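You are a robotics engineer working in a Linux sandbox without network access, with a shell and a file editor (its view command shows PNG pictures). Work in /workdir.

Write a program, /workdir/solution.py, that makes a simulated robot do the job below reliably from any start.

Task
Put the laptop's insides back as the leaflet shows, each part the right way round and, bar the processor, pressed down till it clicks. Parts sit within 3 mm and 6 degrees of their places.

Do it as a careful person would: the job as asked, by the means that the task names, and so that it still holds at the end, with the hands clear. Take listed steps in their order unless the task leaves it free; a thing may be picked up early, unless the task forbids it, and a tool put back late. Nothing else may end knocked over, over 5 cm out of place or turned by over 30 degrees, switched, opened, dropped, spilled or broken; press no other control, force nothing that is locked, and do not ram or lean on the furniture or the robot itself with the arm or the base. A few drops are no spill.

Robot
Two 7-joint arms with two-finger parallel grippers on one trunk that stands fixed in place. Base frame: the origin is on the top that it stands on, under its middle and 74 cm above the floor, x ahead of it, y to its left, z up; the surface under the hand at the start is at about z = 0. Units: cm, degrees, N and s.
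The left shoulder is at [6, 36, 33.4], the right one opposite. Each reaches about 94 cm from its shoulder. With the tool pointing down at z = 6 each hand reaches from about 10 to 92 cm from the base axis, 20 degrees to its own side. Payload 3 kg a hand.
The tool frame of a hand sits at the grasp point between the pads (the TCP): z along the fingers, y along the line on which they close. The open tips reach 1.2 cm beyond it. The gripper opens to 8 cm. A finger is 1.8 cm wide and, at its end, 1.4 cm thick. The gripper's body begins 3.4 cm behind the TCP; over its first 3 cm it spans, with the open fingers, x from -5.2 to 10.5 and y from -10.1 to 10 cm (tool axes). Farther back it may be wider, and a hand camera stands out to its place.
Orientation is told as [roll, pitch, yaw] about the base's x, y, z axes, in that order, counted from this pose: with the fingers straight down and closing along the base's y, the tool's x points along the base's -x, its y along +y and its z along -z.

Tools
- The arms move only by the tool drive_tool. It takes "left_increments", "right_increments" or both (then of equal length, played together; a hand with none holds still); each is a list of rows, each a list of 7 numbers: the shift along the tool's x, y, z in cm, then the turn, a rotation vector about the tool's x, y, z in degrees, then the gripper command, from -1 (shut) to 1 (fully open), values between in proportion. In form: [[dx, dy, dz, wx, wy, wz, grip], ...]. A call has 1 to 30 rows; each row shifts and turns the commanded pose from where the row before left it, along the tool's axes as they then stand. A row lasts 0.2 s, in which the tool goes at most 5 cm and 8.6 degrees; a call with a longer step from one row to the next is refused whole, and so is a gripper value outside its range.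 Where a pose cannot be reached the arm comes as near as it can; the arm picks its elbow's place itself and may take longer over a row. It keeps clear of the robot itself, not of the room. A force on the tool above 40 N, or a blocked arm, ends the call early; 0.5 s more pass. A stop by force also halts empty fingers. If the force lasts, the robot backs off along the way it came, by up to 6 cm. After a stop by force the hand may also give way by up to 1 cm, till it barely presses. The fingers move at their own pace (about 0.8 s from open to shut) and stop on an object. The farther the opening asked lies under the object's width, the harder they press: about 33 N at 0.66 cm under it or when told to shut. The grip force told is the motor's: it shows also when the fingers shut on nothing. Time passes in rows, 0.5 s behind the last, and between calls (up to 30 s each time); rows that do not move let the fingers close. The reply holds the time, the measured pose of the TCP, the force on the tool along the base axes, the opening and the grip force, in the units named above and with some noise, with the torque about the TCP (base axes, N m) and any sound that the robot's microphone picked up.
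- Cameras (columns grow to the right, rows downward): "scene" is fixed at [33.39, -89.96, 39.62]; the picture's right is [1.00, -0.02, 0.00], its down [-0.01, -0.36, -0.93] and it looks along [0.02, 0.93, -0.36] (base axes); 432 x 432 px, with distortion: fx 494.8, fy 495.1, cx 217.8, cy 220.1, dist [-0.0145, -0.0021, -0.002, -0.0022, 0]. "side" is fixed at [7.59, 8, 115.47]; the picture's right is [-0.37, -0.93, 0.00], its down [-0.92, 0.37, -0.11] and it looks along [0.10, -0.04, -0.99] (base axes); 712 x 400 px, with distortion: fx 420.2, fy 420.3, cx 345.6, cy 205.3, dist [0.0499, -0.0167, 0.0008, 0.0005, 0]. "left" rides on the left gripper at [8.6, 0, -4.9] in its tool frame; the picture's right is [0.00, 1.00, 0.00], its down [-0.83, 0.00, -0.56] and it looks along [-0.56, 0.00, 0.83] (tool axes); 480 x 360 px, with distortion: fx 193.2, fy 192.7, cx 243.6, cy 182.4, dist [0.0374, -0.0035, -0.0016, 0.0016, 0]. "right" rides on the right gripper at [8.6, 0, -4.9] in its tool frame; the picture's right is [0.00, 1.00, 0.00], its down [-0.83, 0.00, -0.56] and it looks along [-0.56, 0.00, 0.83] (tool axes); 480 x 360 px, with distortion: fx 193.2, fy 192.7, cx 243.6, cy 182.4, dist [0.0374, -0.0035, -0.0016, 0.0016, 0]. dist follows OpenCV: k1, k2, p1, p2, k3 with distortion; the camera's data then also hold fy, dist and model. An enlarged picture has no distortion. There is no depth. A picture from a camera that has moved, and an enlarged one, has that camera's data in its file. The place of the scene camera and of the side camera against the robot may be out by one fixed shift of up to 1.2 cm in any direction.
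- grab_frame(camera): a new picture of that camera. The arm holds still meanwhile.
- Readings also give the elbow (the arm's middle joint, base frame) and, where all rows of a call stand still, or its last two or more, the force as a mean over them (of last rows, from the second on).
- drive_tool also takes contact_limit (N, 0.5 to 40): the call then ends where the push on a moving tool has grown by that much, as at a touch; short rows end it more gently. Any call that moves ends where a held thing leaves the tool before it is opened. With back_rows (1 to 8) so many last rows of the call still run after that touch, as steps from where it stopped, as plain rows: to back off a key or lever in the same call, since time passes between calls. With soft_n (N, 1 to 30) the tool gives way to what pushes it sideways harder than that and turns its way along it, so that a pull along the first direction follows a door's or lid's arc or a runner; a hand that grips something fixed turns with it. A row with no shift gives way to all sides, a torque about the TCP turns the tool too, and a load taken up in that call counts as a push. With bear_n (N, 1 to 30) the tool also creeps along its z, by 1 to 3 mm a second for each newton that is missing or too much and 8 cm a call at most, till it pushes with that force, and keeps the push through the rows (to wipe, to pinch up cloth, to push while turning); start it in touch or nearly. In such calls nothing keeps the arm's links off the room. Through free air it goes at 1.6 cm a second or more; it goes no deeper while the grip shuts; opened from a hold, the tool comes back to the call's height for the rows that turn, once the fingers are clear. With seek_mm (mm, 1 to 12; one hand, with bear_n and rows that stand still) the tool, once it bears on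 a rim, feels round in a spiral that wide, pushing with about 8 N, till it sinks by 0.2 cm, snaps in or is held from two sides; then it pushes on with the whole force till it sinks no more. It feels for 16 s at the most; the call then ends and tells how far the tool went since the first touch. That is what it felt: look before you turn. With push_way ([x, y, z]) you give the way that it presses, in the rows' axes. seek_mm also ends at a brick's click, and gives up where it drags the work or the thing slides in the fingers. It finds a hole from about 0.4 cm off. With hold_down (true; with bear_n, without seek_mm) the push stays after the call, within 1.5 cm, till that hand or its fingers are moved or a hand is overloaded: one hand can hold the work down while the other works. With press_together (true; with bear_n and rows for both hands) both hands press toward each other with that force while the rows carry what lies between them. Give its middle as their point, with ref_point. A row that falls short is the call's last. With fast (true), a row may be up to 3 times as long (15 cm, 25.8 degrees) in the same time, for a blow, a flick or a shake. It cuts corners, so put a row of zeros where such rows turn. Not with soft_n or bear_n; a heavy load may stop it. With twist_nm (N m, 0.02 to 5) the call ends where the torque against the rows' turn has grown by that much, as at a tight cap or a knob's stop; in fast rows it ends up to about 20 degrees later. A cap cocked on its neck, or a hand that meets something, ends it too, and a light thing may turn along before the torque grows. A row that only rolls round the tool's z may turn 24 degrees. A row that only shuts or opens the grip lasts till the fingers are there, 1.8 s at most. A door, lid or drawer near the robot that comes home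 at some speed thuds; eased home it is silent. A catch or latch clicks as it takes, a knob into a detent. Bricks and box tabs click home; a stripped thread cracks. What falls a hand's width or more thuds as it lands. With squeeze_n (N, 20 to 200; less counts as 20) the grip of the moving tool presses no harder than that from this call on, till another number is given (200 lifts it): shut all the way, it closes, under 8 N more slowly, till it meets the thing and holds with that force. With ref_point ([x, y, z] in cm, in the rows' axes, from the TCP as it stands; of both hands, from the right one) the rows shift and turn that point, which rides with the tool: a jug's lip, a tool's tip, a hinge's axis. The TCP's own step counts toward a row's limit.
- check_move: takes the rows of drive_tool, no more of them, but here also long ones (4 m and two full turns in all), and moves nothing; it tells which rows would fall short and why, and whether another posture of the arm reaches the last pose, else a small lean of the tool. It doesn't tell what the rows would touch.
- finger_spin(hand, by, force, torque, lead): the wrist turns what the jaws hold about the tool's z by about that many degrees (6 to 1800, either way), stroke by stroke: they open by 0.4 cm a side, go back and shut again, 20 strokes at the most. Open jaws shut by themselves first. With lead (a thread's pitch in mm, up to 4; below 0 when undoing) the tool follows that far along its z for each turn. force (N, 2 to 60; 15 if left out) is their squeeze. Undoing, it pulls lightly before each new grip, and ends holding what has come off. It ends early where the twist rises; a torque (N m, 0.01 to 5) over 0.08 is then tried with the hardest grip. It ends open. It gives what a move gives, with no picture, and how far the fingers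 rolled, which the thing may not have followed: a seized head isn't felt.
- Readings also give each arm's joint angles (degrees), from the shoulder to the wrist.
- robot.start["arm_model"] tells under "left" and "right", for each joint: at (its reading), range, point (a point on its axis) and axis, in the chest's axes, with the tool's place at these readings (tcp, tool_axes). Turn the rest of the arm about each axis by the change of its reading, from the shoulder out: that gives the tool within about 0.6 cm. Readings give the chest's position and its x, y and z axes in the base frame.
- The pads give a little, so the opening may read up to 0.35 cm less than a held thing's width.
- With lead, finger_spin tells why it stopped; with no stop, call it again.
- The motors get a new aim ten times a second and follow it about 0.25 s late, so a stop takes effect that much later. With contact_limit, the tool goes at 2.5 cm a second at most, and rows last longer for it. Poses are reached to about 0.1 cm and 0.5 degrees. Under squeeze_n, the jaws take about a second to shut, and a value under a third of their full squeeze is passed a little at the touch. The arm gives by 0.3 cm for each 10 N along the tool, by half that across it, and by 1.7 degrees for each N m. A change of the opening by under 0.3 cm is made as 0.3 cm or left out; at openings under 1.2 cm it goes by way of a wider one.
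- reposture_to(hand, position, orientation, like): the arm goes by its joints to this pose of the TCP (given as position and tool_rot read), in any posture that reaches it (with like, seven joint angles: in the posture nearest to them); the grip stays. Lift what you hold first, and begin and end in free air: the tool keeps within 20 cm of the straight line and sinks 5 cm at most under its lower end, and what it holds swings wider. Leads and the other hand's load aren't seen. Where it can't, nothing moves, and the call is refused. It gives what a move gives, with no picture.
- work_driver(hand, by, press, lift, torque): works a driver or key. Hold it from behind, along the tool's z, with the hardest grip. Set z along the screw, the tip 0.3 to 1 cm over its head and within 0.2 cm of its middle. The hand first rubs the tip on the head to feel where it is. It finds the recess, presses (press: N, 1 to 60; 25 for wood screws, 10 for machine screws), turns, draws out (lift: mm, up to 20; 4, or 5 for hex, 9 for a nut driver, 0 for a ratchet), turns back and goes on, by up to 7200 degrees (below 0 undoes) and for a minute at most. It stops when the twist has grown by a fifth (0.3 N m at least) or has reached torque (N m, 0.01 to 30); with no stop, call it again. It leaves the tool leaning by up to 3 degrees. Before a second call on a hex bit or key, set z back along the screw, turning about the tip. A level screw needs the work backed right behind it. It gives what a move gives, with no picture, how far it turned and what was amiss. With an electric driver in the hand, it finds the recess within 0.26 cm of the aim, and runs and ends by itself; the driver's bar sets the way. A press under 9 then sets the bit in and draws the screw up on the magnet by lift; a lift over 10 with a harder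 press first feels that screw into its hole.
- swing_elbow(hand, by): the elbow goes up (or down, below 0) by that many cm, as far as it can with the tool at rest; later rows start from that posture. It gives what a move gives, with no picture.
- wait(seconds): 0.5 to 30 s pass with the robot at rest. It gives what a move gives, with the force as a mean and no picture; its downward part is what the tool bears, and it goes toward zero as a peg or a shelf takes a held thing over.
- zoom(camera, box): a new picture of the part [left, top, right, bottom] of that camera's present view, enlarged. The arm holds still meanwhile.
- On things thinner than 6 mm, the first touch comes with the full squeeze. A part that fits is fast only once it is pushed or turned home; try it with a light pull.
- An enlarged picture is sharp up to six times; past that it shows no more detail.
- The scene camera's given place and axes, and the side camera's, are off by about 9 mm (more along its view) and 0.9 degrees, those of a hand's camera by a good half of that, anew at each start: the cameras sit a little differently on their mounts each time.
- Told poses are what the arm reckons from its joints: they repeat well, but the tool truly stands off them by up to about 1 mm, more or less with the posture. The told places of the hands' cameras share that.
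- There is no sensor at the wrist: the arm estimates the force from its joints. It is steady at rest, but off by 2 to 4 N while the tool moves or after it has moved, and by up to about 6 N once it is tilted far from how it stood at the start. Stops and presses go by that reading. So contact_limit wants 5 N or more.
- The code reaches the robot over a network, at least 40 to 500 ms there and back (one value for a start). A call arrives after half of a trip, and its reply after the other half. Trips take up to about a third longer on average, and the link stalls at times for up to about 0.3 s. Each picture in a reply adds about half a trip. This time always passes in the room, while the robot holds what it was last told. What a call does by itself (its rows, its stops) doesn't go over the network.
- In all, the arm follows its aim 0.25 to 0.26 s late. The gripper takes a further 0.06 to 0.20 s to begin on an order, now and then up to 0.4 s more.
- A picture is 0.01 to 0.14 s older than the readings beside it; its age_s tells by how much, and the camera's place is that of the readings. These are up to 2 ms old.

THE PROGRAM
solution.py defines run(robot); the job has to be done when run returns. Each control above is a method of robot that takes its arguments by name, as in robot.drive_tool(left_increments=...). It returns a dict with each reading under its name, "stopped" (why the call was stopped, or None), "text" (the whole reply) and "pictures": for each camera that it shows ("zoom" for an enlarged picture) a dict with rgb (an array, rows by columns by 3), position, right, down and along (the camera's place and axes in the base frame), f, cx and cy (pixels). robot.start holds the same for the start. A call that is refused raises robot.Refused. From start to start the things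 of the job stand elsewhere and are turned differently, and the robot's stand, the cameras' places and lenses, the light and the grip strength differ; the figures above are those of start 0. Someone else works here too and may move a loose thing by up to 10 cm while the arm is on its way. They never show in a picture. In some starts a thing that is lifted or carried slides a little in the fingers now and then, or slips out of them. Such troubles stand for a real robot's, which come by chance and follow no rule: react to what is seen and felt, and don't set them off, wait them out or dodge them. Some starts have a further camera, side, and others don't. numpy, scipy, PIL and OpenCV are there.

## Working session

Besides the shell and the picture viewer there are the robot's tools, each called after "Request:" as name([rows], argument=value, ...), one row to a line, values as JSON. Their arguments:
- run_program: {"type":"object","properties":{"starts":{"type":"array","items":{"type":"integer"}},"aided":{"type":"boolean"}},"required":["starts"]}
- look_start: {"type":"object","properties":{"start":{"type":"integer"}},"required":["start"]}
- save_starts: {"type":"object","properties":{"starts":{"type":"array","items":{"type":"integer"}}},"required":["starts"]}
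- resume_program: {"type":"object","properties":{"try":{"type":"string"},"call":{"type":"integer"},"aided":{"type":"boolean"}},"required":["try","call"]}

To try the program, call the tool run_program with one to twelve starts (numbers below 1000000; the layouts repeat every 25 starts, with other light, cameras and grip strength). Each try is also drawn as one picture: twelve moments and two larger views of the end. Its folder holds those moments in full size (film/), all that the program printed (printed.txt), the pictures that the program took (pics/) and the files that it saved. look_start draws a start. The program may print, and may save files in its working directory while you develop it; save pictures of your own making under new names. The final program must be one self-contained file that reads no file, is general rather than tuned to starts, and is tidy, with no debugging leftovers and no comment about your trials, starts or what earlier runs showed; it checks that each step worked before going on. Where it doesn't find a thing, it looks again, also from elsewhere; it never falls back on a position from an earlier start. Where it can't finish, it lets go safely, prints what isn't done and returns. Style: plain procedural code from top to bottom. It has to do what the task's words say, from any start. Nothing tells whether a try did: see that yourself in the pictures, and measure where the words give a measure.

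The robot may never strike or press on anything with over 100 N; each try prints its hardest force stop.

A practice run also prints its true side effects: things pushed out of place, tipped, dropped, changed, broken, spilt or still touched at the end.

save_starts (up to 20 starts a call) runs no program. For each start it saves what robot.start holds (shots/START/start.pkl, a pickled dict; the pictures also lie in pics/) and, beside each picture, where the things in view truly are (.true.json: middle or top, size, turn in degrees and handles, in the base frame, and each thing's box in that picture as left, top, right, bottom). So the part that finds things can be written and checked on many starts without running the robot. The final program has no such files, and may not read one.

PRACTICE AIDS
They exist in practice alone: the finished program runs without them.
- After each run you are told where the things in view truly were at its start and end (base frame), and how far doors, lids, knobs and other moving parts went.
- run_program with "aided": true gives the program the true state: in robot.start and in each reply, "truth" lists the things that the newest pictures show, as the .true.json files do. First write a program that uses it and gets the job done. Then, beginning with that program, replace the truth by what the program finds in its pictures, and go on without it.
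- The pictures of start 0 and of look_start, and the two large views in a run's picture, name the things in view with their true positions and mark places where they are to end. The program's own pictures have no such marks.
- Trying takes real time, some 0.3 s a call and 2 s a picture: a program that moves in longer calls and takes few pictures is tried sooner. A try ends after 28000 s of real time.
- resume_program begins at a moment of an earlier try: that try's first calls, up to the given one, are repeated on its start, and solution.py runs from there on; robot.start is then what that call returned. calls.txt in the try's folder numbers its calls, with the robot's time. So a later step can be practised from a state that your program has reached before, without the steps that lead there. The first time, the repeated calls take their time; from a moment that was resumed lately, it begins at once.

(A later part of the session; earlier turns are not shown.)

Request:
run_program(starts=[405,413,418,423,407,400,406,404,412,416], aided=true)

```text
start 405: the program ran to its end; ended at 1519 s after 907 calls; force stops 1, the hardest at 40 N; side effects: none; picture: runs/038_start405/film.png
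truly, at the start (base frame, cm): processor middle [34.4, -19.4, 1.1], turned 171.0 degrees; main board middle [45.9, 23.5, 1.7], turned -90.0 degrees; cooling fan middle [38.2, 36.9, 0.7], turned 86.0 degrees; hard drive middle [27.9, 36.4, 0.6], turned 63.0 degrees; flat battery middle [53.6, -40.2, 0.9], turned 98.0 degrees; speaker middle [40.5, -29.2, 0.8], turned -91.0 degrees; speaker middle [38.9, -32.7, 1.4], turned -90.0 degrees; lid hinge middle [35.0, -51.6, 0.6], turned -10.0 degrees; lid hinge middle [7.7, -23.7, 0.6], turned 24.0 degrees; power jack middle [54.8, 22.2, 0.6], turned -36.0 degrees; port board middle [37.8, -39.1, 1.3], turned -106.0 degrees; memory stick middle [24.6, -30.0, 1.0], turned -90.0 degrees; memory stick middle [24.6, -40.2, 1.0], turned -90.0 degrees; radio card middle [31.3, -35.1, 1.0], turned -98.0 degrees; coin cell middle [41.3, -47.2, 0.4], turned -83.0 degrees; heat sink middle [20.0, 5.2, 1.4], turned -73.0 degrees
truly, at the end (base frame, cm): processor middle [34.4, -19.4, 1.1], turned 171.0 degrees; main board middle [41.2, -7.5, 2.4], turned -90.0 degrees; cooling fan middle [38.4, 6.2, 1.9], turned -90.0 degrees; hard drive middle [30.1, 2.1, 1.8], turned -90.0 degrees; flat battery middle [30.1, -10.5, 1.8], turned -90.0 degrees; speaker middle [29.6, 8.3, 1.9], turned -90.0 degrees; speaker middle [29.6, -20.3, 1.9], turned -90.0 degrees; lid hinge middle [45.8, 6.6, 2.0], turned 89.0 degrees; lid hinge middle [45.8, -19.2, 2.0], turned 90.0 degrees; power jack middle [42.0, -20.6, 2.0], turned -90.0 degrees; port board middle [37.2, -20.0, 1.9], turned -90.0 degrees; memory stick middle [38.5, -12.1, 2.3], turned -90.0 degrees; memory stick middle [44.1, -12.1, 2.3], turned -90.0 degrees; radio card middle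 [37.6, -1.5, 2.3], turned -90.0 degrees; coin cell middle [37.5, -6.3, 2.3], turned -32.0 degrees; heat sink middle [42.8, 1.5, 2.5], turned -90.0 degrees
All parts are in place.

start 413: the program ran to its end; ended at 1456 s after 879 calls; force stops 0; side effects: none; picture: runs/038_start413/film.png
truly, at the start (base frame, cm): processor middle [15.4, -24.5, 0.2], turned 74.0 degrees; main board middle [43.9, 27.7, 1.1], turned 16.0 degrees; cooling fan middle [48.7, 5.1, 1.2], turned 78.0 degrees; hard drive middle [20.6, 16.3, 0.8], turned 75.0 degrees; flat battery middle [56.4, -49.0, 0.9], turned -168.0 degrees; speaker middle [37.3, -39.1, 0.8], turned -88.0 degrees; speaker middle [38.9, -42.7, 1.4], turned -90.0 degrees; lid hinge middle [27.9, -43.1, 0.8], turned 144.0 degrees; lid hinge middle [45.1, -42.0, 1.4], turned 127.0 degrees; power jack middle [26.8, 22.8, 0.8], turned -132.0 degrees; port board middle [37.0, -53.8, 1.2], turned -110.0 degrees; memory stick middle [24.6, -40.0, 1.0], turned -90.0 degrees; memory stick middle [24.6, -50.2, 1.0], turned -90.0 degrees; radio card middle [31.4, -45.0, 1.0], turned -90.0 degrees; coin cell middle [26.3, -57.2, 0.4], turned -101.0 degrees; heat sink middle [19.1, -15.6, 1.5], turned 0.0 degrees
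truly, at the end (base frame, cm): processor middle [42.7, -12.6, 2.3], turned -90.0 degrees; main board middle [41.2, -17.5, 2.4], turned -90.0 degrees; cooling fan middle [38.4, -3.8, 1.9], turned -90.0 degrees; hard drive middle [30.1, -7.9, 1.8], turned -90.0 degrees; flat battery middle [30.1, -20.5, 1.8], turned -90.0 degrees; speaker middle [29.6, -1.7, 1.9], turned -90.0 degrees; speaker middle [29.6, -30.3, 1.9], turned -90.0 degrees; lid hinge middle [45.8, -29.2, 2.0], turned -90.0 degrees; lid hinge middle [45.8, -3.4, 2.0], turned 90.0 degrees; power jack middle [42.0, -30.6, 2.0], turned -91.0 degrees; port board middle [37.2, -30.0, 1.9], turned -90.0 degrees; memory stick middle [38.5, -22.1, 2.3], turned -90.0 degrees; memory stick middle [44.1, -22.1, 2.3], turned -90.0 degrees; radio card middle [37.7, -11.5, 2.3], turned -91.0 degrees; coin cell middle [37.6, -16.3, 2.3], turned -140.0 degrees; heat sink middle [42.8, -8.5, 2.5], turned -91.0 degrees
All parts are in place.

start 418: the program ran to its end; ended at 1866 s after 1135 calls; force stops 0; side effects: none; picture: runs/038_start418/film.png
truly, at the start (base frame, cm): processor middle [28.5, -24.4, 0.9], turned 5.0 degrees; main board middle [50.4, 27.2, 1.7], turned 170.0 degrees; cooling fan middle [30.4, 21.9, 1.1], turned -107.0 degrees; hard drive middle [14.1, 0.1, 0.4], turned 24.0 degrees; flat battery middle [9.7, -16.6, 0.5], turned -82.0 degrees; speaker middle [38.9, -27.5, 1.4], turned -90.0 degrees; speaker middle [38.9, -32.7, 1.4], turned -90.0 degrees; lid hinge middle [64.5, -28.4, 0.6], turned 18.0 degrees; lid hinge middle [26.4, -51.6, 0.6], turned -156.0 degrees; power jack middle [15.9, 12.0, 0.6], turned 161.0 degrees; port board middle [31.4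, -41.5, 1.3], turned -90.0 degrees; memory stick middle [24.6, -30.0, 1.0], turned -90.0 degrees; memory stick middle [24.6, -40.2, 1.0], turned -90.0 degrees; radio card middle [31.4, -34.7, 1.0], turned -85.0 degrees; coin cell middle [39.1, -38.9, 1.0], turned -90.0 degrees; heat sink middle [40.7, 43.0, 0.9], turned 161.0 degrees
truly, at the end (base frame, cm): processor middle [42.8, -2.7, 2.3], turned -90.0 degrees; main board middle [41.2, -7.5, 2.4], turned -90.0 degrees; cooling fan middle [38.4, 6.2, 1.9], turned -90.0 degrees; hard drive middle [14.1, 0.1, 0.4], turned 24.0 degrees; flat battery middle [9.7, -16.6, 0.5], turned -82.0 degrees; speaker middle [38.9, -27.5, 1.4], turned -90.0 degrees; speaker middle [38.9, -32.7, 1.4], turned -90.0 degrees; lid hinge middle [64.5, -28.4, 0.6], turned 18.0 degrees; lid hinge middle [45.8, 6.6, 2.0], turned -90.0 degrees; power jack middle [15.9, 12.0, 0.6], turned 161.0 degrees; port board middle [31.4, -41.5, 1.3], turned -90.0 degrees; memory stick middle [38.4, -12.1, 2.3], turned -90.0 degrees; memory stick middle [44.0, -12.1, 2.3], turned -90.0 degrees; radio card middle [37.7, -1.5, 2.3], turned -90.0 degrees; coin cell middle [37.6, -6.3, 2.3], turned -40.0 degrees; heat sink middle [42.8, 1.5, 2.5], turned -91.0 degrees
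CRASH

start 423: the program ran to its end; ended at 1047 s after 829 calls; force stops 0; side effects: none; picture: runs/038_start423/film.png
truly, at the start (base frame, cm): processor middle [50.0, -42.2, 0.9], turned -73.0 degrees; main board middle [53.3, 16.0, 1.5], turned -126.0 degrees; cooling fan middle [10.4, -9.9, 0.6], turned 26.0 degrees; hard drive middle [12.2, -22.3, 0.4], turned 79.0 degrees; flat battery middle [14.3, -60.1, 0.5], turned -1.0 degrees; speaker middle [38.9, -37.5, 1.4], turned -90.0 degrees; speaker middle [38.1, -41.2, 1.0], turned -90.0 degrees; lid hinge middle [50.8, -55.6, 0.8], turned 119.0 degrees; lid hinge middle [12.6, -47.9, 0.6], turned -52.0 degrees; power jack middle [51.8, -11.7, 0.6], turned 42.0 degrees; port board middle [33.3, -51.6, 1.3], turned -96.0 degrees; memory stick middle [24.6, -40.0, 1.0], turned -90.0 degrees; memory stick middle [24.6, -50.2, 1.0], turned -90.0 degrees; radio card middle [31.4, -45.0, 1.0], turned -90.0 degrees; coin cell middle [37.1, -57.5, 0.4], turned -81.0 degrees; heat sink middle [23.2, 33.7, 0.9], turned -42.0 degrees
truly, at the end (base frame, cm): processor middle [42.7, -12.7, 2.3], turned -90.0 degrees; main board middle [41.2, -17.5, 2.4], turned -90.0 degrees; cooling fan middle [38.4, -3.8, 1.9], turned -90.0 degrees; hard drive middle [30.1, -7.9, 1.8], turned -90.0 degrees; flat battery middle [30.1, -20.5, 1.8], turned -90.0 degrees; speaker middle [29.6, -1.7, 1.9], turned -90.0 degrees; speaker middle [29.6, -30.3, 1.9], turned 90.0 degrees; lid hinge middle [45.8, -29.2, 2.0], turned 90.0 degrees; lid hinge middle [45.8, -3.4, 2.0], turned 90.0 degrees; power jack middle [42.0, -30.6, 2.0], turned -89.0 degrees; port board middle [37.2, -30.0, 1.9], turned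 -90.0 degrees; memory stick middle [44.1, -22.1, 2.3], turned -90.0 degrees; memory stick middle [38.5, -22.1, 2.3], turned -90.0 degrees; radio card middle [37.7, -11.5, 2.3], turned -90.0 degrees; coin cell middle [37.6, -16.3, 2.3], turned -30.0 degrees; heat sink middle [42.7, -8.5, 2.5], turned -90.0 degrees
All parts are in place.

start 407: the program ran to its end; ended at 1167 s after 839 calls; force stops 0; side effects: none; picture: runs/038_start407/film.png
truly, at the start (base frame, cm): processor middle [53.1, -38.4, 0.3], turned -61.0 degrees; main board middle [45.9, 23.5, 1.7], turned -90.0 degrees; cooling fan middle [20.3, 18.8, 1.0], turned 148.0 degrees; hard drive middle [9.6, 21.2, 0.4], turned 20.0 degrees; flat battery middle [41.8, -53.8, 0.5], turned -166.0 degrees; speaker middle [38.9, -27.5, 1.4], turned -90.0 degrees; speaker middle [39.7, -34.5, 0.8], turned -96.0 degrees; lid hinge middle [18.7, -17.5, 0.6], turned 128.0 degrees; lid hinge middle [49.8, -37.5, 1.4], turned 87.0 degrees; power jack middle [61.4, 25.1, 0.6], turned 32.0 degrees; port board middle [31.4, -41.5, 1.3], turned -90.0 degrees; memory stick middle [24.6, -30.0, 1.0], turned -90.0 degrees; memory stick middle [24.6, -40.2, 1.0], turned -90.0 degrees; radio card middle [31.7, -35.1, 1.0], turned -95.0 degrees; coin cell middle [32.8, -46.8, 0.7], turned -85.0 degrees; heat sink middle [35.1, 21.6, 1.4], turned -90.0 degrees
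truly, at the end (base frame, cm): processor middle [42.7, -2.7, 2.3], turned -90.0 degrees; main board middle [41.2, -7.5, 2.4], turned -90.0 degrees; cooling fan middle [38.4, 6.2, 1.9], turned -90.0 degrees; hard drive middle [30.1, 2.1, 1.8], turned -90.0 degrees; flat battery middle [30.1, -10.5, 1.8], turned -90.0 degrees; speaker middle [29.6, -20.3, 1.9], turned -90.0 degrees; speaker middle [29.6, 8.3, 1.9], turned -90.0 degrees; lid hinge middle [45.8, -19.2, 2.0], turned 90.0 degrees; lid hinge middle [45.8, 6.6, 2.0], turned -90.0 degrees; power jack middle [42.0, -20.6, 2.0], turned -90.0 degrees; port board middle [37.2, -20.0, 1.9], turned -90.0 degrees; memory stick middle [44.0, -12.1, 2.3], turned -90.0 degrees; memory stick middle [38.4, -12.1, 2.3], turned -90.0 degrees; radio card middle [37.7, -1.5, 2.3], turned -90.0 degrees; coin cell middle [37.6, -6.3, 2.3], turned 28.0 degrees; heat sink middle [42.7, 1.4, 2.5], turned -89.0 degrees
All parts are in place.

start 400: the program ran to its end; ended at 1179 s after 813 calls; force stops 0; side effects: none; picture: runs/038_start400/film.png
truly, at the start (base frame, cm): processor middle [22.9, -0.1, 0.8], turned -69.0 degrees; main board middle [55.4, 33.0, 1.4], turned -177.0 degrees; cooling fan middle [24.3, 43.0, 1.2], turned 67.0 degrees; hard drive middle [12.0, 21.6, 0.4], turned -71.0 degrees; flat battery middle [46.4, -33.1, 1.1], turned 103.0 degrees; speaker middle [37.6, -19.4, 0.8], turned -97.0 degrees; speaker middle [38.9, -22.7, 1.4], turned -90.0 degrees; lid hinge middle [29.0, -22.0, 0.8], turned 137.0 degrees; lid hinge middle [39.0, -44.3, 0.6], turned -171.0 degrees; power jack middle [42.0, 20.9, 1.6], turned -178.0 degrees; port board middle [33.3, -31.7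, 1.3], turned -97.0 degrees; memory stick middle [24.6, -20.0, 1.0], turned -90.0 degrees; memory stick middle [24.6, -30.2, 1.0], turned -90.0 degrees; radio card middle [31.4, -25.0, 1.0], turned -90.0 degrees; coin cell middle [34.8, -36.7, 0.4], turned -94.0 degrees; heat sink middle [36.2, 52.3, 1.0], turned -142.0 degrees
truly, at the end (base frame, cm): processor middle [42.8, 7.3, 2.3], turned -90.0 degrees; main board middle [41.2, 2.5, 2.4], turned -90.0 degrees; cooling fan middle [38.4, 16.2, 1.9], turned -90.0 degrees; hard drive middle [30.1, 12.1, 1.8], turned -90.0 degrees; flat battery middle [30.1, -0.5, 1.8], turned -90.0 degrees; speaker middle [29.6, 18.3, 1.9], turned -90.0 degrees; speaker middle [29.6, -10.3, 1.9], turned -90.0 degrees; lid hinge middle [45.8, 16.6, 2.0], turned 90.0 degrees; lid hinge middle [45.8, -9.2, 2.0], turned 90.0 degrees; power jack middle [42.0, -10.6, 2.0], turned -90.0 degrees; port board middle [37.2, -10.0, 1.9], turned -90.0 degrees; memory stick middle [38.4, -2.1, 2.3], turned -90.0 degrees; memory stick middle [44.0, -2.1, 2.3], turned -90.0 degrees; radio card middle [37.7, 8.5, 2.3], turned -90.0 degrees; coin cell middle [37.6, 3.7, 2.3], turned -14.0 degrees; heat sink middle [42.8, 11.4, 2.5], turned -91.0 degrees
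All parts are in place.

start 406: the program ran to its end; ended at 1178 s after 876 calls; force stops 2, the hardest at 40 N; side effects: none; picture: runs/038_start406/film.png
truly, at the start (base frame, cm): processor middle [22.6, -23.1, 0.8], turned -50.0 degrees; main board middle [48.7, 16.3, 1.7], turned 134.0 degrees; cooling fan middle [24.4, 16.1, 1.4], turned 175.0 degrees; hard drive middle [14.2, -17.3, 0.4], turned -109.0 degrees; flat battery middle [58.6, -46.7, 0.5], turned 96.0 degrees; speaker middle [37.3, -39.2, 1.0], turned -86.0 degrees; speaker middle [38.9, -42.7, 1.4], turned -90.0 degrees; lid hinge middle [50.8, -20.9, 0.6], turned 28.0 degrees; lid hinge middle [8.9, -51.3, 0.6], turned -13.0 degrees; power jack middle [25.1, 23.2, 0.8], turned 85.0 degrees; port board middle [31.4, -51.5, 1.3], turned -90.0 degrees; memory stick middle [24.6, -40.0, 1.0], turned -90.0 degrees; memory stick middle [24.6, -50.2, 1.0], turned -90.0 degrees; radio card middle [37.7, -49.1, 1.0], turned -115.0 degrees; coin cell middle [28.1, -57.0, 0.4], turned -92.0 degrees; heat sink middle [16.8, 6.9, 1.1], turned 16.0 degrees
truly, at the end (base frame, cm): processor middle [42.8, -12.7, 2.3], turned -90.0 degrees; main board middle [41.2, -17.5, 2.4], turned -90.0 degrees; cooling fan middle [38.4, -3.8, 1.9], turned -90.0 degrees; hard drive middle [30.1, -7.9, 1.8], turned -90.0 degrees; flat battery middle [30.1, -20.5, 1.8], turned -90.0 degrees; speaker middle [29.6, -30.3, 1.9], turned -90.0 degrees; speaker middle [29.6, -1.7, 1.9], turned -90.0 degrees; lid hinge middle [45.8, -3.4, 2.0], turned 90.0 degrees; lid hinge middle [45.8, -29.2, 2.0], turned 90.0 degrees; power jack middle [42.0, -30.6, 2.0], turned -90.0 degrees; port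 board middle [37.2, -30.0, 1.9], turned -90.0 degrees; memory stick middle [38.5, -22.1, 2.3], turned -90.0 degrees; memory stick middle [44.1, -22.1, 2.3], turned -90.0 degrees; radio card middle [37.6, -11.5, 2.3], turned -90.0 degrees; coin cell middle [37.6, -16.3, 2.3], turned -42.0 degrees; heat sink middle [42.7, -8.5, 2.5], turned -90.0 degrees
All parts are in place.

start 404: the program ran to its end; ended at 1335 s after 953 calls; force stops 2, the hardest at 40 N; side effects: none; picture: runs/038_start404/film.png
truly, at the start (base frame, cm): processor middle [25.6, -20.7, 1.1], turned -116.0 degrees; main board middle [51.0, 31.4, 1.6], turned -96.0 degrees; cooling fan middle [21.2, -12.4, 1.1], turned 64.0 degrees; hard drive middle [22.2, 27.0, 1.0], turned 29.0 degrees; flat battery middle [52.7, -42.3, 1.0], turned -59.0 degrees; speaker middle [38.9, -27.5, 1.4], turned -90.0 degrees; speaker middle [38.8, -34.5, 0.8], turned -92.0 degrees; lid hinge middle [47.9, -29.9, 1.4], turned 10.0 degrees; lid hinge middle [32.3, -30.0, 1.3], turned -157.0 degrees; power jack middle [30.3, 17.8, 0.8], turned -32.0 degrees; port board middle [31.4, -41.5, 1.3], turned -90.0 degrees; memory stick middle [24.6, -30.0, 1.0], turned -90.0 degrees; memory stick middle [24.6, -40.2, 1.0], turned -90.0 degrees; radio card middle [31.4, -35.0, 1.0], turned -90.0 degrees; coin cell middle [35.9, -47.3, 0.4], turned -72.0 degrees; heat sink middle [14.7, 1.7, 0.9], turned 57.0 degrees
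truly, at the end (base frame, cm): processor middle [42.7, -2.7, 2.3], turned -90.0 degrees; main board middle [41.2, -7.5, 2.4], turned -90.0 degrees; cooling fan middle [38.4, 6.2, 1.9], turned -90.0 degrees; hard drive middle [30.1, 2.1, 1.8], turned -90.0 degrees; flat battery middle [30.1, -10.5, 1.8], turned -90.0 degrees; speaker middle [29.6, -20.3, 1.9], turned -90.0 degrees; speaker middle [29.6, 8.3, 1.9], turned 90.0 degrees; lid hinge middle [45.8, 6.6, 2.0], turned -90.0 degrees; lid hinge middle [45.8, -19.2, 2.0], turned -90.0 degrees; power jack middle [42.0, -20.6, 2.0], turned -90.0 degrees; port board middle [37.2, -20.0, 1.9], turned -90.0 degrees; memory stick middle [44.1, -12.1, 2.3], turned -90.0 degrees; memory stick middle [38.5, -12.1, 2.3], turned -90.0 degrees; radio card middle [37.7, -1.5, 2.3], turned -90.0 degrees; coin cell middle [37.6, -6.3, 2.3], turned -52.0 degrees; heat sink middle [42.8, 1.5, 2.5], turned -91.0 degrees
All parts are in place.

start 412: the program ran to its end; ended at 1577 s after 1003 calls; force stops 4, the hardest at 40 N; side effects: none; picture: runs/038_start412/film.png
truly, at the start (base frame, cm): processor middle [29.9, -13.5, 1.1], turned 58.0 degrees; main board middle [46.6, 28.4, 2.2], turned 96.0 degrees; cooling fan middle [26.4, 39.9, 1.4], turned -158.0 degrees; hard drive middle [40.1, 54.5, 0.4], turned -30.0 degrees; flat battery middle [53.8, -21.8, 1.0], turned -174.0 degrees; speaker middle [38.9, -17.5, 1.4], turned -90.0 degrees; speaker middle [39.2, -22.8, 1.4], turned -90.0 degrees; lid hinge middle [15.2, -11.6, 0.6], turned -23.0 degrees; lid hinge middle [16.2, -5.4, 0.6], turned 21.0 degrees; power jack middle [35.7, 39.3, 0.8], turned -109.0 degrees; port board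 middle [38.2, -29.5, 1.3], turned -112.0 degrees; memory stick middle [24.6, -20.0, 1.0], turned -90.0 degrees; memory stick middle [24.6, -28.6, 1.0], turned -88.0 degrees; radio card middle [31.4, -25.0, 1.0], turned -90.0 degrees; coin cell middle [25.5, -36.8, 0.4], turned -90.0 degrees; heat sink middle [18.1, 12.5, 1.2], turned -38.0 degrees
truly, at the end (base frame, cm): processor middle [42.7, 7.3, 2.3], turned -90.0 degrees; main board middle [41.1, 2.5, 2.4], turned -90.0 degrees; cooling fan middle [38.4, 16.2, 1.9], turned -90.0 degrees; hard drive middle [30.1, 12.1, 1.8], turned -90.0 degrees; flat battery middle [30.1, -0.5, 1.8], turned -90.0 degrees; speaker middle [29.6, 18.3, 1.9], turned -90.0 degrees; speaker middle [29.6, -10.3, 1.9], turned -90.0 degrees; lid hinge middle [45.8, -9.2, 2.0], turned 90.0 degrees; lid hinge middle [45.8, 16.6, 2.0], turned 90.0 degrees; power jack middle [42.0, -10.6, 2.0], turned -90.0 degrees; port board middle [37.2, -10.0, 1.9], turned -90.0 degrees; memory stick middle [38.5, -2.1, 2.3], turned -90.0 degrees; memory stick middle [44.1, -2.1, 2.3], turned -90.0 degrees; radio card middle [37.6, 8.5, 2.3], turned -90.0 degrees; coin cell middle [37.5, 3.7, 2.3], turned -50.0 degrees; heat sink middle [42.8, 11.5, 2.5], turned -90.0 degrees
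All parts are in place.

start 416: the program ran to its end; ended at 2869 s after 1690 calls; force stops 7, the hardest at 40 N; side effects: none; picture: runs/038_start416/film.png
truly, at the start (base frame, cm): processor middle [41.6, -30.8, 1.0], turned -103.0 degrees; main board middle [39.2, 28.0, 1.4], turned 110.0 degrees; cooling fan middle [19.0, -2.4, 0.6], turned 61.0 degrees; hard drive middle [23.0, 14.8, 1.1], turned 172.0 degrees; flat battery middle [51.8, -51.8, 1.1], turned -2.0 degrees; speaker middle [38.9, -37.5, 1.4], turned -90.0 degrees; speaker middle [38.5, -41.1, 0.8], turned -92.0 degrees; lid hinge middle [51.3, -26.4, 0.6], turned 73.0 degrees; lid hinge middle [15.3, -60.8, 0.6], turned -104.0 degrees; power jack middle [13.2, 22.4, 0.6], turned 62.0 degrees; port board middle [31.4, -51.5, 1.3], turned -90.0 degrees; memory stick middle [24.6, -40.0, 1.0], turned -90.0 degrees; memory stick middle [36.8, -50.0, 0.8], turned -88.0 degrees; radio card middle [31.4, -45.0, 1.0], turned -90.0 degrees; coin cell middle [29.3, -56.1, 0.4], turned -111.0 degrees; heat sink middle [17.9, -11.5, 1.2], turned -18.0 degrees
truly, at the end (base frame, cm): processor middle [42.8, -12.7, 2.3], turned -90.0 degrees; main board middle [41.2, -17.5, 2.4], turned -90.0 degrees; cooling fan middle [38.4, -3.8, 1.9], turned -90.0 degrees; hard drive middle [30.1, -7.9, 1.8], turned -90.0 degrees; flat battery middle [30.1, -20.5, 1.8], turned -90.0 degrees; speaker middle [29.6, -30.3, 1.9], turned -90.0 degrees; speaker middle [29.6, -1.7, 1.9], turned -90.0 degrees; lid hinge middle [45.8, -3.4, 2.0], turned 90.0 degrees; lid hinge middle [45.8, -29.2, 2.0], turned 90.0 degrees; power jack middle [42.0, -30.6, 2.0], turned -89.0 degrees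; port board middle [37.2, -30.0, 1.9], turned -90.0 degrees; memory stick middle [44.1, -22.1, 2.3], turned -90.0 degrees; memory stick middle [38.5, -22.1, 2.3], turned -90.0 degrees; radio card middle [37.6, -11.5, 2.3], turned -90.0 degrees; coin cell middle [37.6, -16.3, 2.3], turned 28.0 degrees; heat sink middle [42.8, -8.5, 2.5], turned -90.0 degrees
All parts are in place.
```

```bash
cd /workdir && grep -n "calib" runs/038_*/log.txt | cut -c1-150; grep -c "heard: pop" runs/038_*/log.txt; sed -n '/LID HINGE/,$p' runs/038_start418/log.txt | cut -c1-220 | head -120
```

```text
runs/038_start400/log.txt:1:calib [37 30s] right [36.39  4.05  0.  ] yaw -90 tilt 0 [1.17 1.2  1.17]
runs/038_start400/log.txt:2:calib [71 71s] left [36.4   3.97 -0.  ] yaw -90 tilt 0 [1.   1.01 0.98]
runs/038_start404/log.txt:1:calib [37 28s] right [36.39 -6.03  0.  ] yaw -90 tilt 0 [1.15 1.18 1.17]
runs/038_start404/log.txt:2:calib [71 68s] left [36.43 -6.05 -0.  ] yaw -90 tilt 0 [1.07 1.05 1.01]
runs/038_start405/log.txt:1:calib [37 38s] right [36.44 -6.02  0.  ] yaw -90 tilt 0 [1.12 1.19 1.19]
runs/038_start405/log.txt:2:calib [71 88s] left [36.38 -6.04 -0.  ] yaw -90 tilt 0 [1.05 1.   0.94]
runs/038_start406/log.txt:1:calib [37 31s] right [ 36.36 -15.95   0.  ] yaw -90 tilt 0 [0.9  0.96 1.04]
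runs/038_start406/log.txt:4:calib [68 69s] left [ 36.45 -16.04  -0.  ] yaw -90 tilt 0 [1.02 1.07 1.16]
runs/038_start407/log.txt:1:calib [37 29s] right [36.37 -5.91  0.  ] yaw -90 tilt 0 [0.81 0.83 0.85]
runs/038_start407/log.txt:2:calib [71 68s] left [36.42 -6.04 -0.  ] yaw -90 tilt 0 [0.74 0.77 0.79]
runs/038_start412/log.txt:1:calib [37 32s] right [36.47  3.96  0.  ] yaw -90 tilt 0 [1.16 1.25 1.32]
runs/038_start412/log.txt:2:calib [71 77s] left [36.38  4.   -0.  ] yaw -90 tilt 0 [0.79 0.82 0.85]
runs/038_start413/log.txt:1:calib [37 43s] right [ 36.39 -16.04  -0.  ] yaw -90 tilt 0 [0.87 0.91 1.  ]
runs/038_start413/log.txt:2:calib [71 95s] left [ 36.43 -16.04  -0.  ] yaw -90 tilt 0 [0.71 0.73 0.81]
runs/038_start416/log.txt:1:calib [37 35s] right [ 36.5 -16.    0. ] yaw -90 tilt 0 [0.99 1.02 1.08]
runs/038_start416/log.txt:2:calib [71 79s] left [ 36.4  -16.06  -0.  ] yaw -90 tilt 0 [0.9  0.92 0.94]
runs/038_start418/log.txt:1:calib [37 37s] right [36.42 -6.    0.  ] yaw -90 tilt 0 [0.92 0.93 0.92]
runs/038_start418/log.txt:2:calib [71 83s] left [36.44 -6.02  0.  ] yaw -90 tilt 0 [0.89 0.86 0.82]
runs/038_start423/log.txt:1:calib [37 27s] right [ 36.39 -16.08   0.  ] yaw -90 tilt 0 [0.95 0.99 1.04]
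runs/038_start423/log.txt:4:calib [68 60s] left [ 36.34 -15.99  -0.  ] yaw -90 tilt 0 [1.03 1.   0.98]
runs/038_start400/log.txt:0
runs/038_start404/log.txt:0
runs/038_start405/log.txt:0
runs/038_start406/log.txt:0
runs/038_start407/log.txt:0
runs/038_start412/log.txt:0
runs/038_start413/log.txt:0
runs/038_start416/log.txt:0
runs/038_start418/log.txt:0
runs/038_start423/log.txt:0
LID HINGE [527 806s]
  examine [533 814s] lid hinge right True [ 26.38 -51.56   0.62] yaw 24 tilt 0 ev 0.62 
  plan [533 814s] lid hinge right SEAT w 2.40 [0.   0.   1.25] pitch 24 depth 0.63 drop 0.00 spread 0.9 cost 1.9
   hold [542 828s] w 2.30 [0.02 0.01 0.02] [-0.01  0.44 -0.05] 0.55
   hold [545 834s] w 2.30 [-0.03 -0.   -0.05] [ 0.01 -0.6   0.  ] 0.66
   seat [ 0.03  0.03  0.01  0.   -0.   -0.  ]
   release [550 842s] [ 0.03 -0.    0.22  0.07  0.05 -0.05] [-0.6, 2.0, 0.2]
  examine [558 851s] lid hinge right True [45.81  6.67  2.09] yaw 90 tilt 0 ev 0.75 [ 0.01  0.07  0.17 -0.01  0.05 -0.01]
   touch [558 851s] right [45.8   6.6   3.78] yaw 90 tilt 0
   touched [562 859s] [ 0.02 -0.04  0.2 ] [-0.4, 1.6, 0.0]
   bear [563 861s] 12 [ 0.02  0.   -0.03] [-1.2, -1.1, 12.9]
     HEARD [564 863s] drive_tool heard: snap
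   bear [564 863s] 20 [-0.02 -0.03 -0.11] [-2.1, -1.7, 21.0]
LID HINGE [565 864s]
   recognise [571 870s] 2 views cpu 2 [ 45.86 -23.99  -0.14] yaw -0 tilt 12
  examine [577 879s] lid hinge right False False False 
   recognise [580 891s] 1 views cpu 1 
      lid hinge [ 30.13 -18.87   2.5 ] yaw 175 tilt 25
   recognise [586 899s] 2 views cpu 2 [ 29.96 -18.69   2.28] yaw -105 tilt 177
  examine [592 908s] lid hinge right False False False 
   recognise [598 924s] 2 views cpu 2 [ 36.53 -23.96   0.15] yaw -0 tilt 5
  examine [604 932s] lid hinge right False False False 
   recognise [610 944s] 2 views cpu 2 [ 39.83 -24.18  -0.07] yaw 180 tilt 26
  examine [616 952s] lid hinge right False False False 
   recognise [623 970s] 2 views cpu 2 [54.36  4.45  0.47] yaw 92 tilt 12
  examine [629 977s] lid hinge right True [54.46  4.77  0.87] yaw 92 tilt 12 ev 0.40 
  slideplan [629 977s] lid hinge ('left', array([-1.5,  2.6,  0. ]))
   touch [629 977s] left [54.12  4.78  2.9 ] yaw 180 tilt 46
   touched [636 1004s] [0.04 0.01 0.87] [1.1, 0.8, 0.4]
   recognise [644 1013s] 2 views cpu 1 [54.46 11.22  0.47] yaw 91 tilt 6
  examine [644 1013s] lid hinge left True [54.53 11.26  1.09] yaw 92 tilt 8 ev 0.53 
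  slideplan [644 1013s] lid hinge ('right', array([-5.,  0.,  0.]))
   touch [644 1013s] right [54.25 11.91  3.16] yaw 180 tilt 33
   touched [652 1040s] [-0.05  0.05  0.9 ] [0.1, 0.2, -0.6]
   recognise [660 1051s] 2 views cpu 2 [46.13 12.1   0.52] yaw -0 tilt 19
  examine [666 1060s] lid hinge right False False False 
   recognise [669 1069s] 1 views cpu 1 
      lid hinge [54.45 13.13  1.85] yaw 87 tilt 26
   recognise [675 1077s] 2 views cpu 2 [52.31 14.33  0.06] yaw 90 tilt 18
  examine [681 1084s] lid hinge right False False False 
   recognise [689 1106s] 2 views cpu 1 [50.9  20.93 -0.01] yaw 89 tilt 13
  examine [695 1115s] lid hinge left False False False 
   recognise [751 1192s] 18 views cpu 10 
      lid hinge [ 64.54 -28.57   0.65] yaw 16 tilt 1 
      port board [ 31.4  -41.44   1.26] yaw -91 tilt 2 
      power jack [16.02 11.9   0.76] yaw 158 tilt 90 
      speaker [ 38.84 -27.47   1.41] yaw 90 tilt 0 
      speaker [ 38.88 -32.66   1.39] yaw 90 tilt 3 
      flat battery [  9.71 -16.61   0.41] yaw -82 tilt 0 
      hard drive [14.08  0.08  0.34] yaw 24 tilt 1
  examine [758 1214s] lid hinge right True [ 64.53 -28.47   0.55] yaw 18 tilt 9 ev 0.70 
  slideplan [758 1214s] lid hinge None
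   TROUBLE [758 1214s] there is no way to grip the lid hinge
   recognise [765 1227s] 2 views cpu 2 [ 64.6  -28.34   0.04] yaw 18 tilt 1
  examine [765 1227s] lid hinge right True [ 64.61 -28.31   0.63] yaw 18 tilt 0 ev 0.52 
  slideplan [765 1227s] lid hinge None
   TROUBLE [765 1227s] there is no way to grip the lid hinge
   recognise [771 1234s] 2 views cpu 2 [ 64.63 -28.3    0.02] yaw 18 tilt 1
  examine [771 1234s] lid hinge right True [ 64.63 -28.29   0.63] yaw 18 tilt 0 ev 0.48 
  slideplan [771 1234s] lid hinge None
   TROUBLE [771 1234s] there is no way to grip the lid hinge
   recognise [777 1241s] 2 views cpu 2 None
  examine [783 1252s] lid hinge right False False False 
   recognise [787 1268s] 1 views cpu 1 
      lid hinge [ 54.42 -15.29   1.25] yaw -59 tilt 177
   recognise [793 1277s] 2 views cpu 2 [ 54.43 -18.56   1.38] yaw -42 tilt 177
  examine [799 1284s] lid hinge right False False False 
   recognise [805 1296s] 2 views cpu 2 [30.26 -2.34  2.28] yaw 176 tilt 175
  examine [811 1304s] lid hinge right False False False 
   recognise [817 1318s] 2 views cpu 2 [29.7   6.72  1.  ] yaw -0 tilt 1
  examine [823 1327s] lid hinge right False False False 
   recognise [829 1341s] 2 views cpu 1 [36.47 12.19 -0.13] yaw 0 tilt 23
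  examine [835 1349s] lid hinge right False False False 
   recognise [841 1363s] 2 views cpu 2 [ 38.57 -39.19   0.45] yaw 0 tilt 9
  examine [841 1363s] lid hinge right False False False 
     stretch [844 1370s] right [-84.7, 11.4, 94.9, 127.6, -41.1, 69.2, -51.5]
   recognise [900 1447s] 18 views cpu 14 
      lid hinge [ 46.96 -24.39   0.87] yaw -0 tilt 25 
      port board [ 31.38 -41.41   1.26] yaw -91 tilt 2 
      power jack [16.13 11.8   0.78] yaw 155 tilt 82 
      speaker [ 38.83 -32.65   1.42] yaw 90 tilt 1 
      speaker [ 38.83 -27.45   1.41] yaw 90 tilt 1 
      flat battery [  9.72 -16.56   0.39] yaw -82 tilt 0 
      hard drive [14.11  0.1   0.38] yaw 24 tilt 1
   recognise [908 1472s] 2 views cpu 2 [ 46.7  -23.98   0.07] yaw 0 tilt 9
  examine [914 1483s] lid hinge right False False False 
   recognise [920 1501s] 2 views cpu 2 [27.79 12.04 -0.11] yaw -0 tilt 12
  examine [920 1501s] lid hinge right True [27.8  12.17  0.48] yaw -0 tilt 12 ev 0.48 
  plan [920 1501s] lid hinge right SEAT w 2.40 [0.   0.   1.25] pitch 12 depth 0.59 drop 0.00 spread 0.9 cost 1.0
   TROUBLE [923 1508s] the lid hinge is no longer where it was
   recognise [930 1515s] 2 views cpu 2 [26.13 12.01  0.36] yaw 0 tilt 12
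  examine [936 1524s] lid hinge right False False False 
   recognise [939 1536s] 1 views cpu 1 
      lid hinge [44.75  9.34  1.86] yaw -87 tilt 177
   recognise [945 1543s] 2 views cpu 2 [44.   12.07  0.39] yaw -0 tilt 15
  examine [951 1552s] lid hinge right False False False 
   recognise [957 1568s] 2 views cpu 2 [54.64 15.71  0.27] yaw -89 tilt 33
  examine [957 1568s] lid hinge right True [54.33 15.81  0.79] yaw -88 tilt 34 ev 0.54 
  plan [957 1568s] lid hinge right SEAT w 2.40 [0.   0.   1.25] pitch 12 depth 0.50 drop 0.00 spread 0.9 cost 1.8
   TROUBLE [960 1574s] the lid hinge is no longer where it was
   recognise [967 1581s] 2 views cpu 2 [57.79 18.45 -0.  ] yaw 18 tilt 3
  examine [973 1588s] lid hinge right False False False 
   recognise [976 1599s] 1 views cpu 1 
      lid hinge [47.26 12.05  1.35] yaw 1 tilt 26
   recognise [982 1606s] 2 views cpu 2 [44.61 11.99  0.3 ] yaw 0 tilt 7
  examine [988 1615s] lid hinge right False False False 
   recognise [994 1628s] 2 views cpu 2 [ 28.34 -24.01   0.44] yaw 0 tilt 31
  examine [1000 1635s] lid hinge right False False False 
   recognise [1006 1648s] 2 views cpu 2 [25.88 12.08  0.59] yaw 178 tilt 18
  examine [1012 1657s] lid hinge right False False False 
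   recognise [1068 1740s] 18 views cpu 13 
      lid hinge [25.46 12.27  0.89] yaw -177 tilt 27 
      port board [ 31.38 -41.41   1.26] yaw -91 tilt 2 
      power jack [16.06 11.91  0.77] yaw 155 tilt 87 
      speaker [ 38.84 -32.64   1.42] yaw 90 tilt 2 
      speaker [ 38.84 -27.45   1.4 ] yaw 90 tilt 1 
      flat battery [  9.72 -16.61   0.38] yaw -82 tilt 1 
      hard drive [14.1   0.1   0.37] yaw 24 tilt 1
   recognise [1074 1760s] 2 views cpu 2 [25.99 12.04 -0.16] yaw 0 tilt 9
  examine [1080 1768s] lid hinge left False False False 
```

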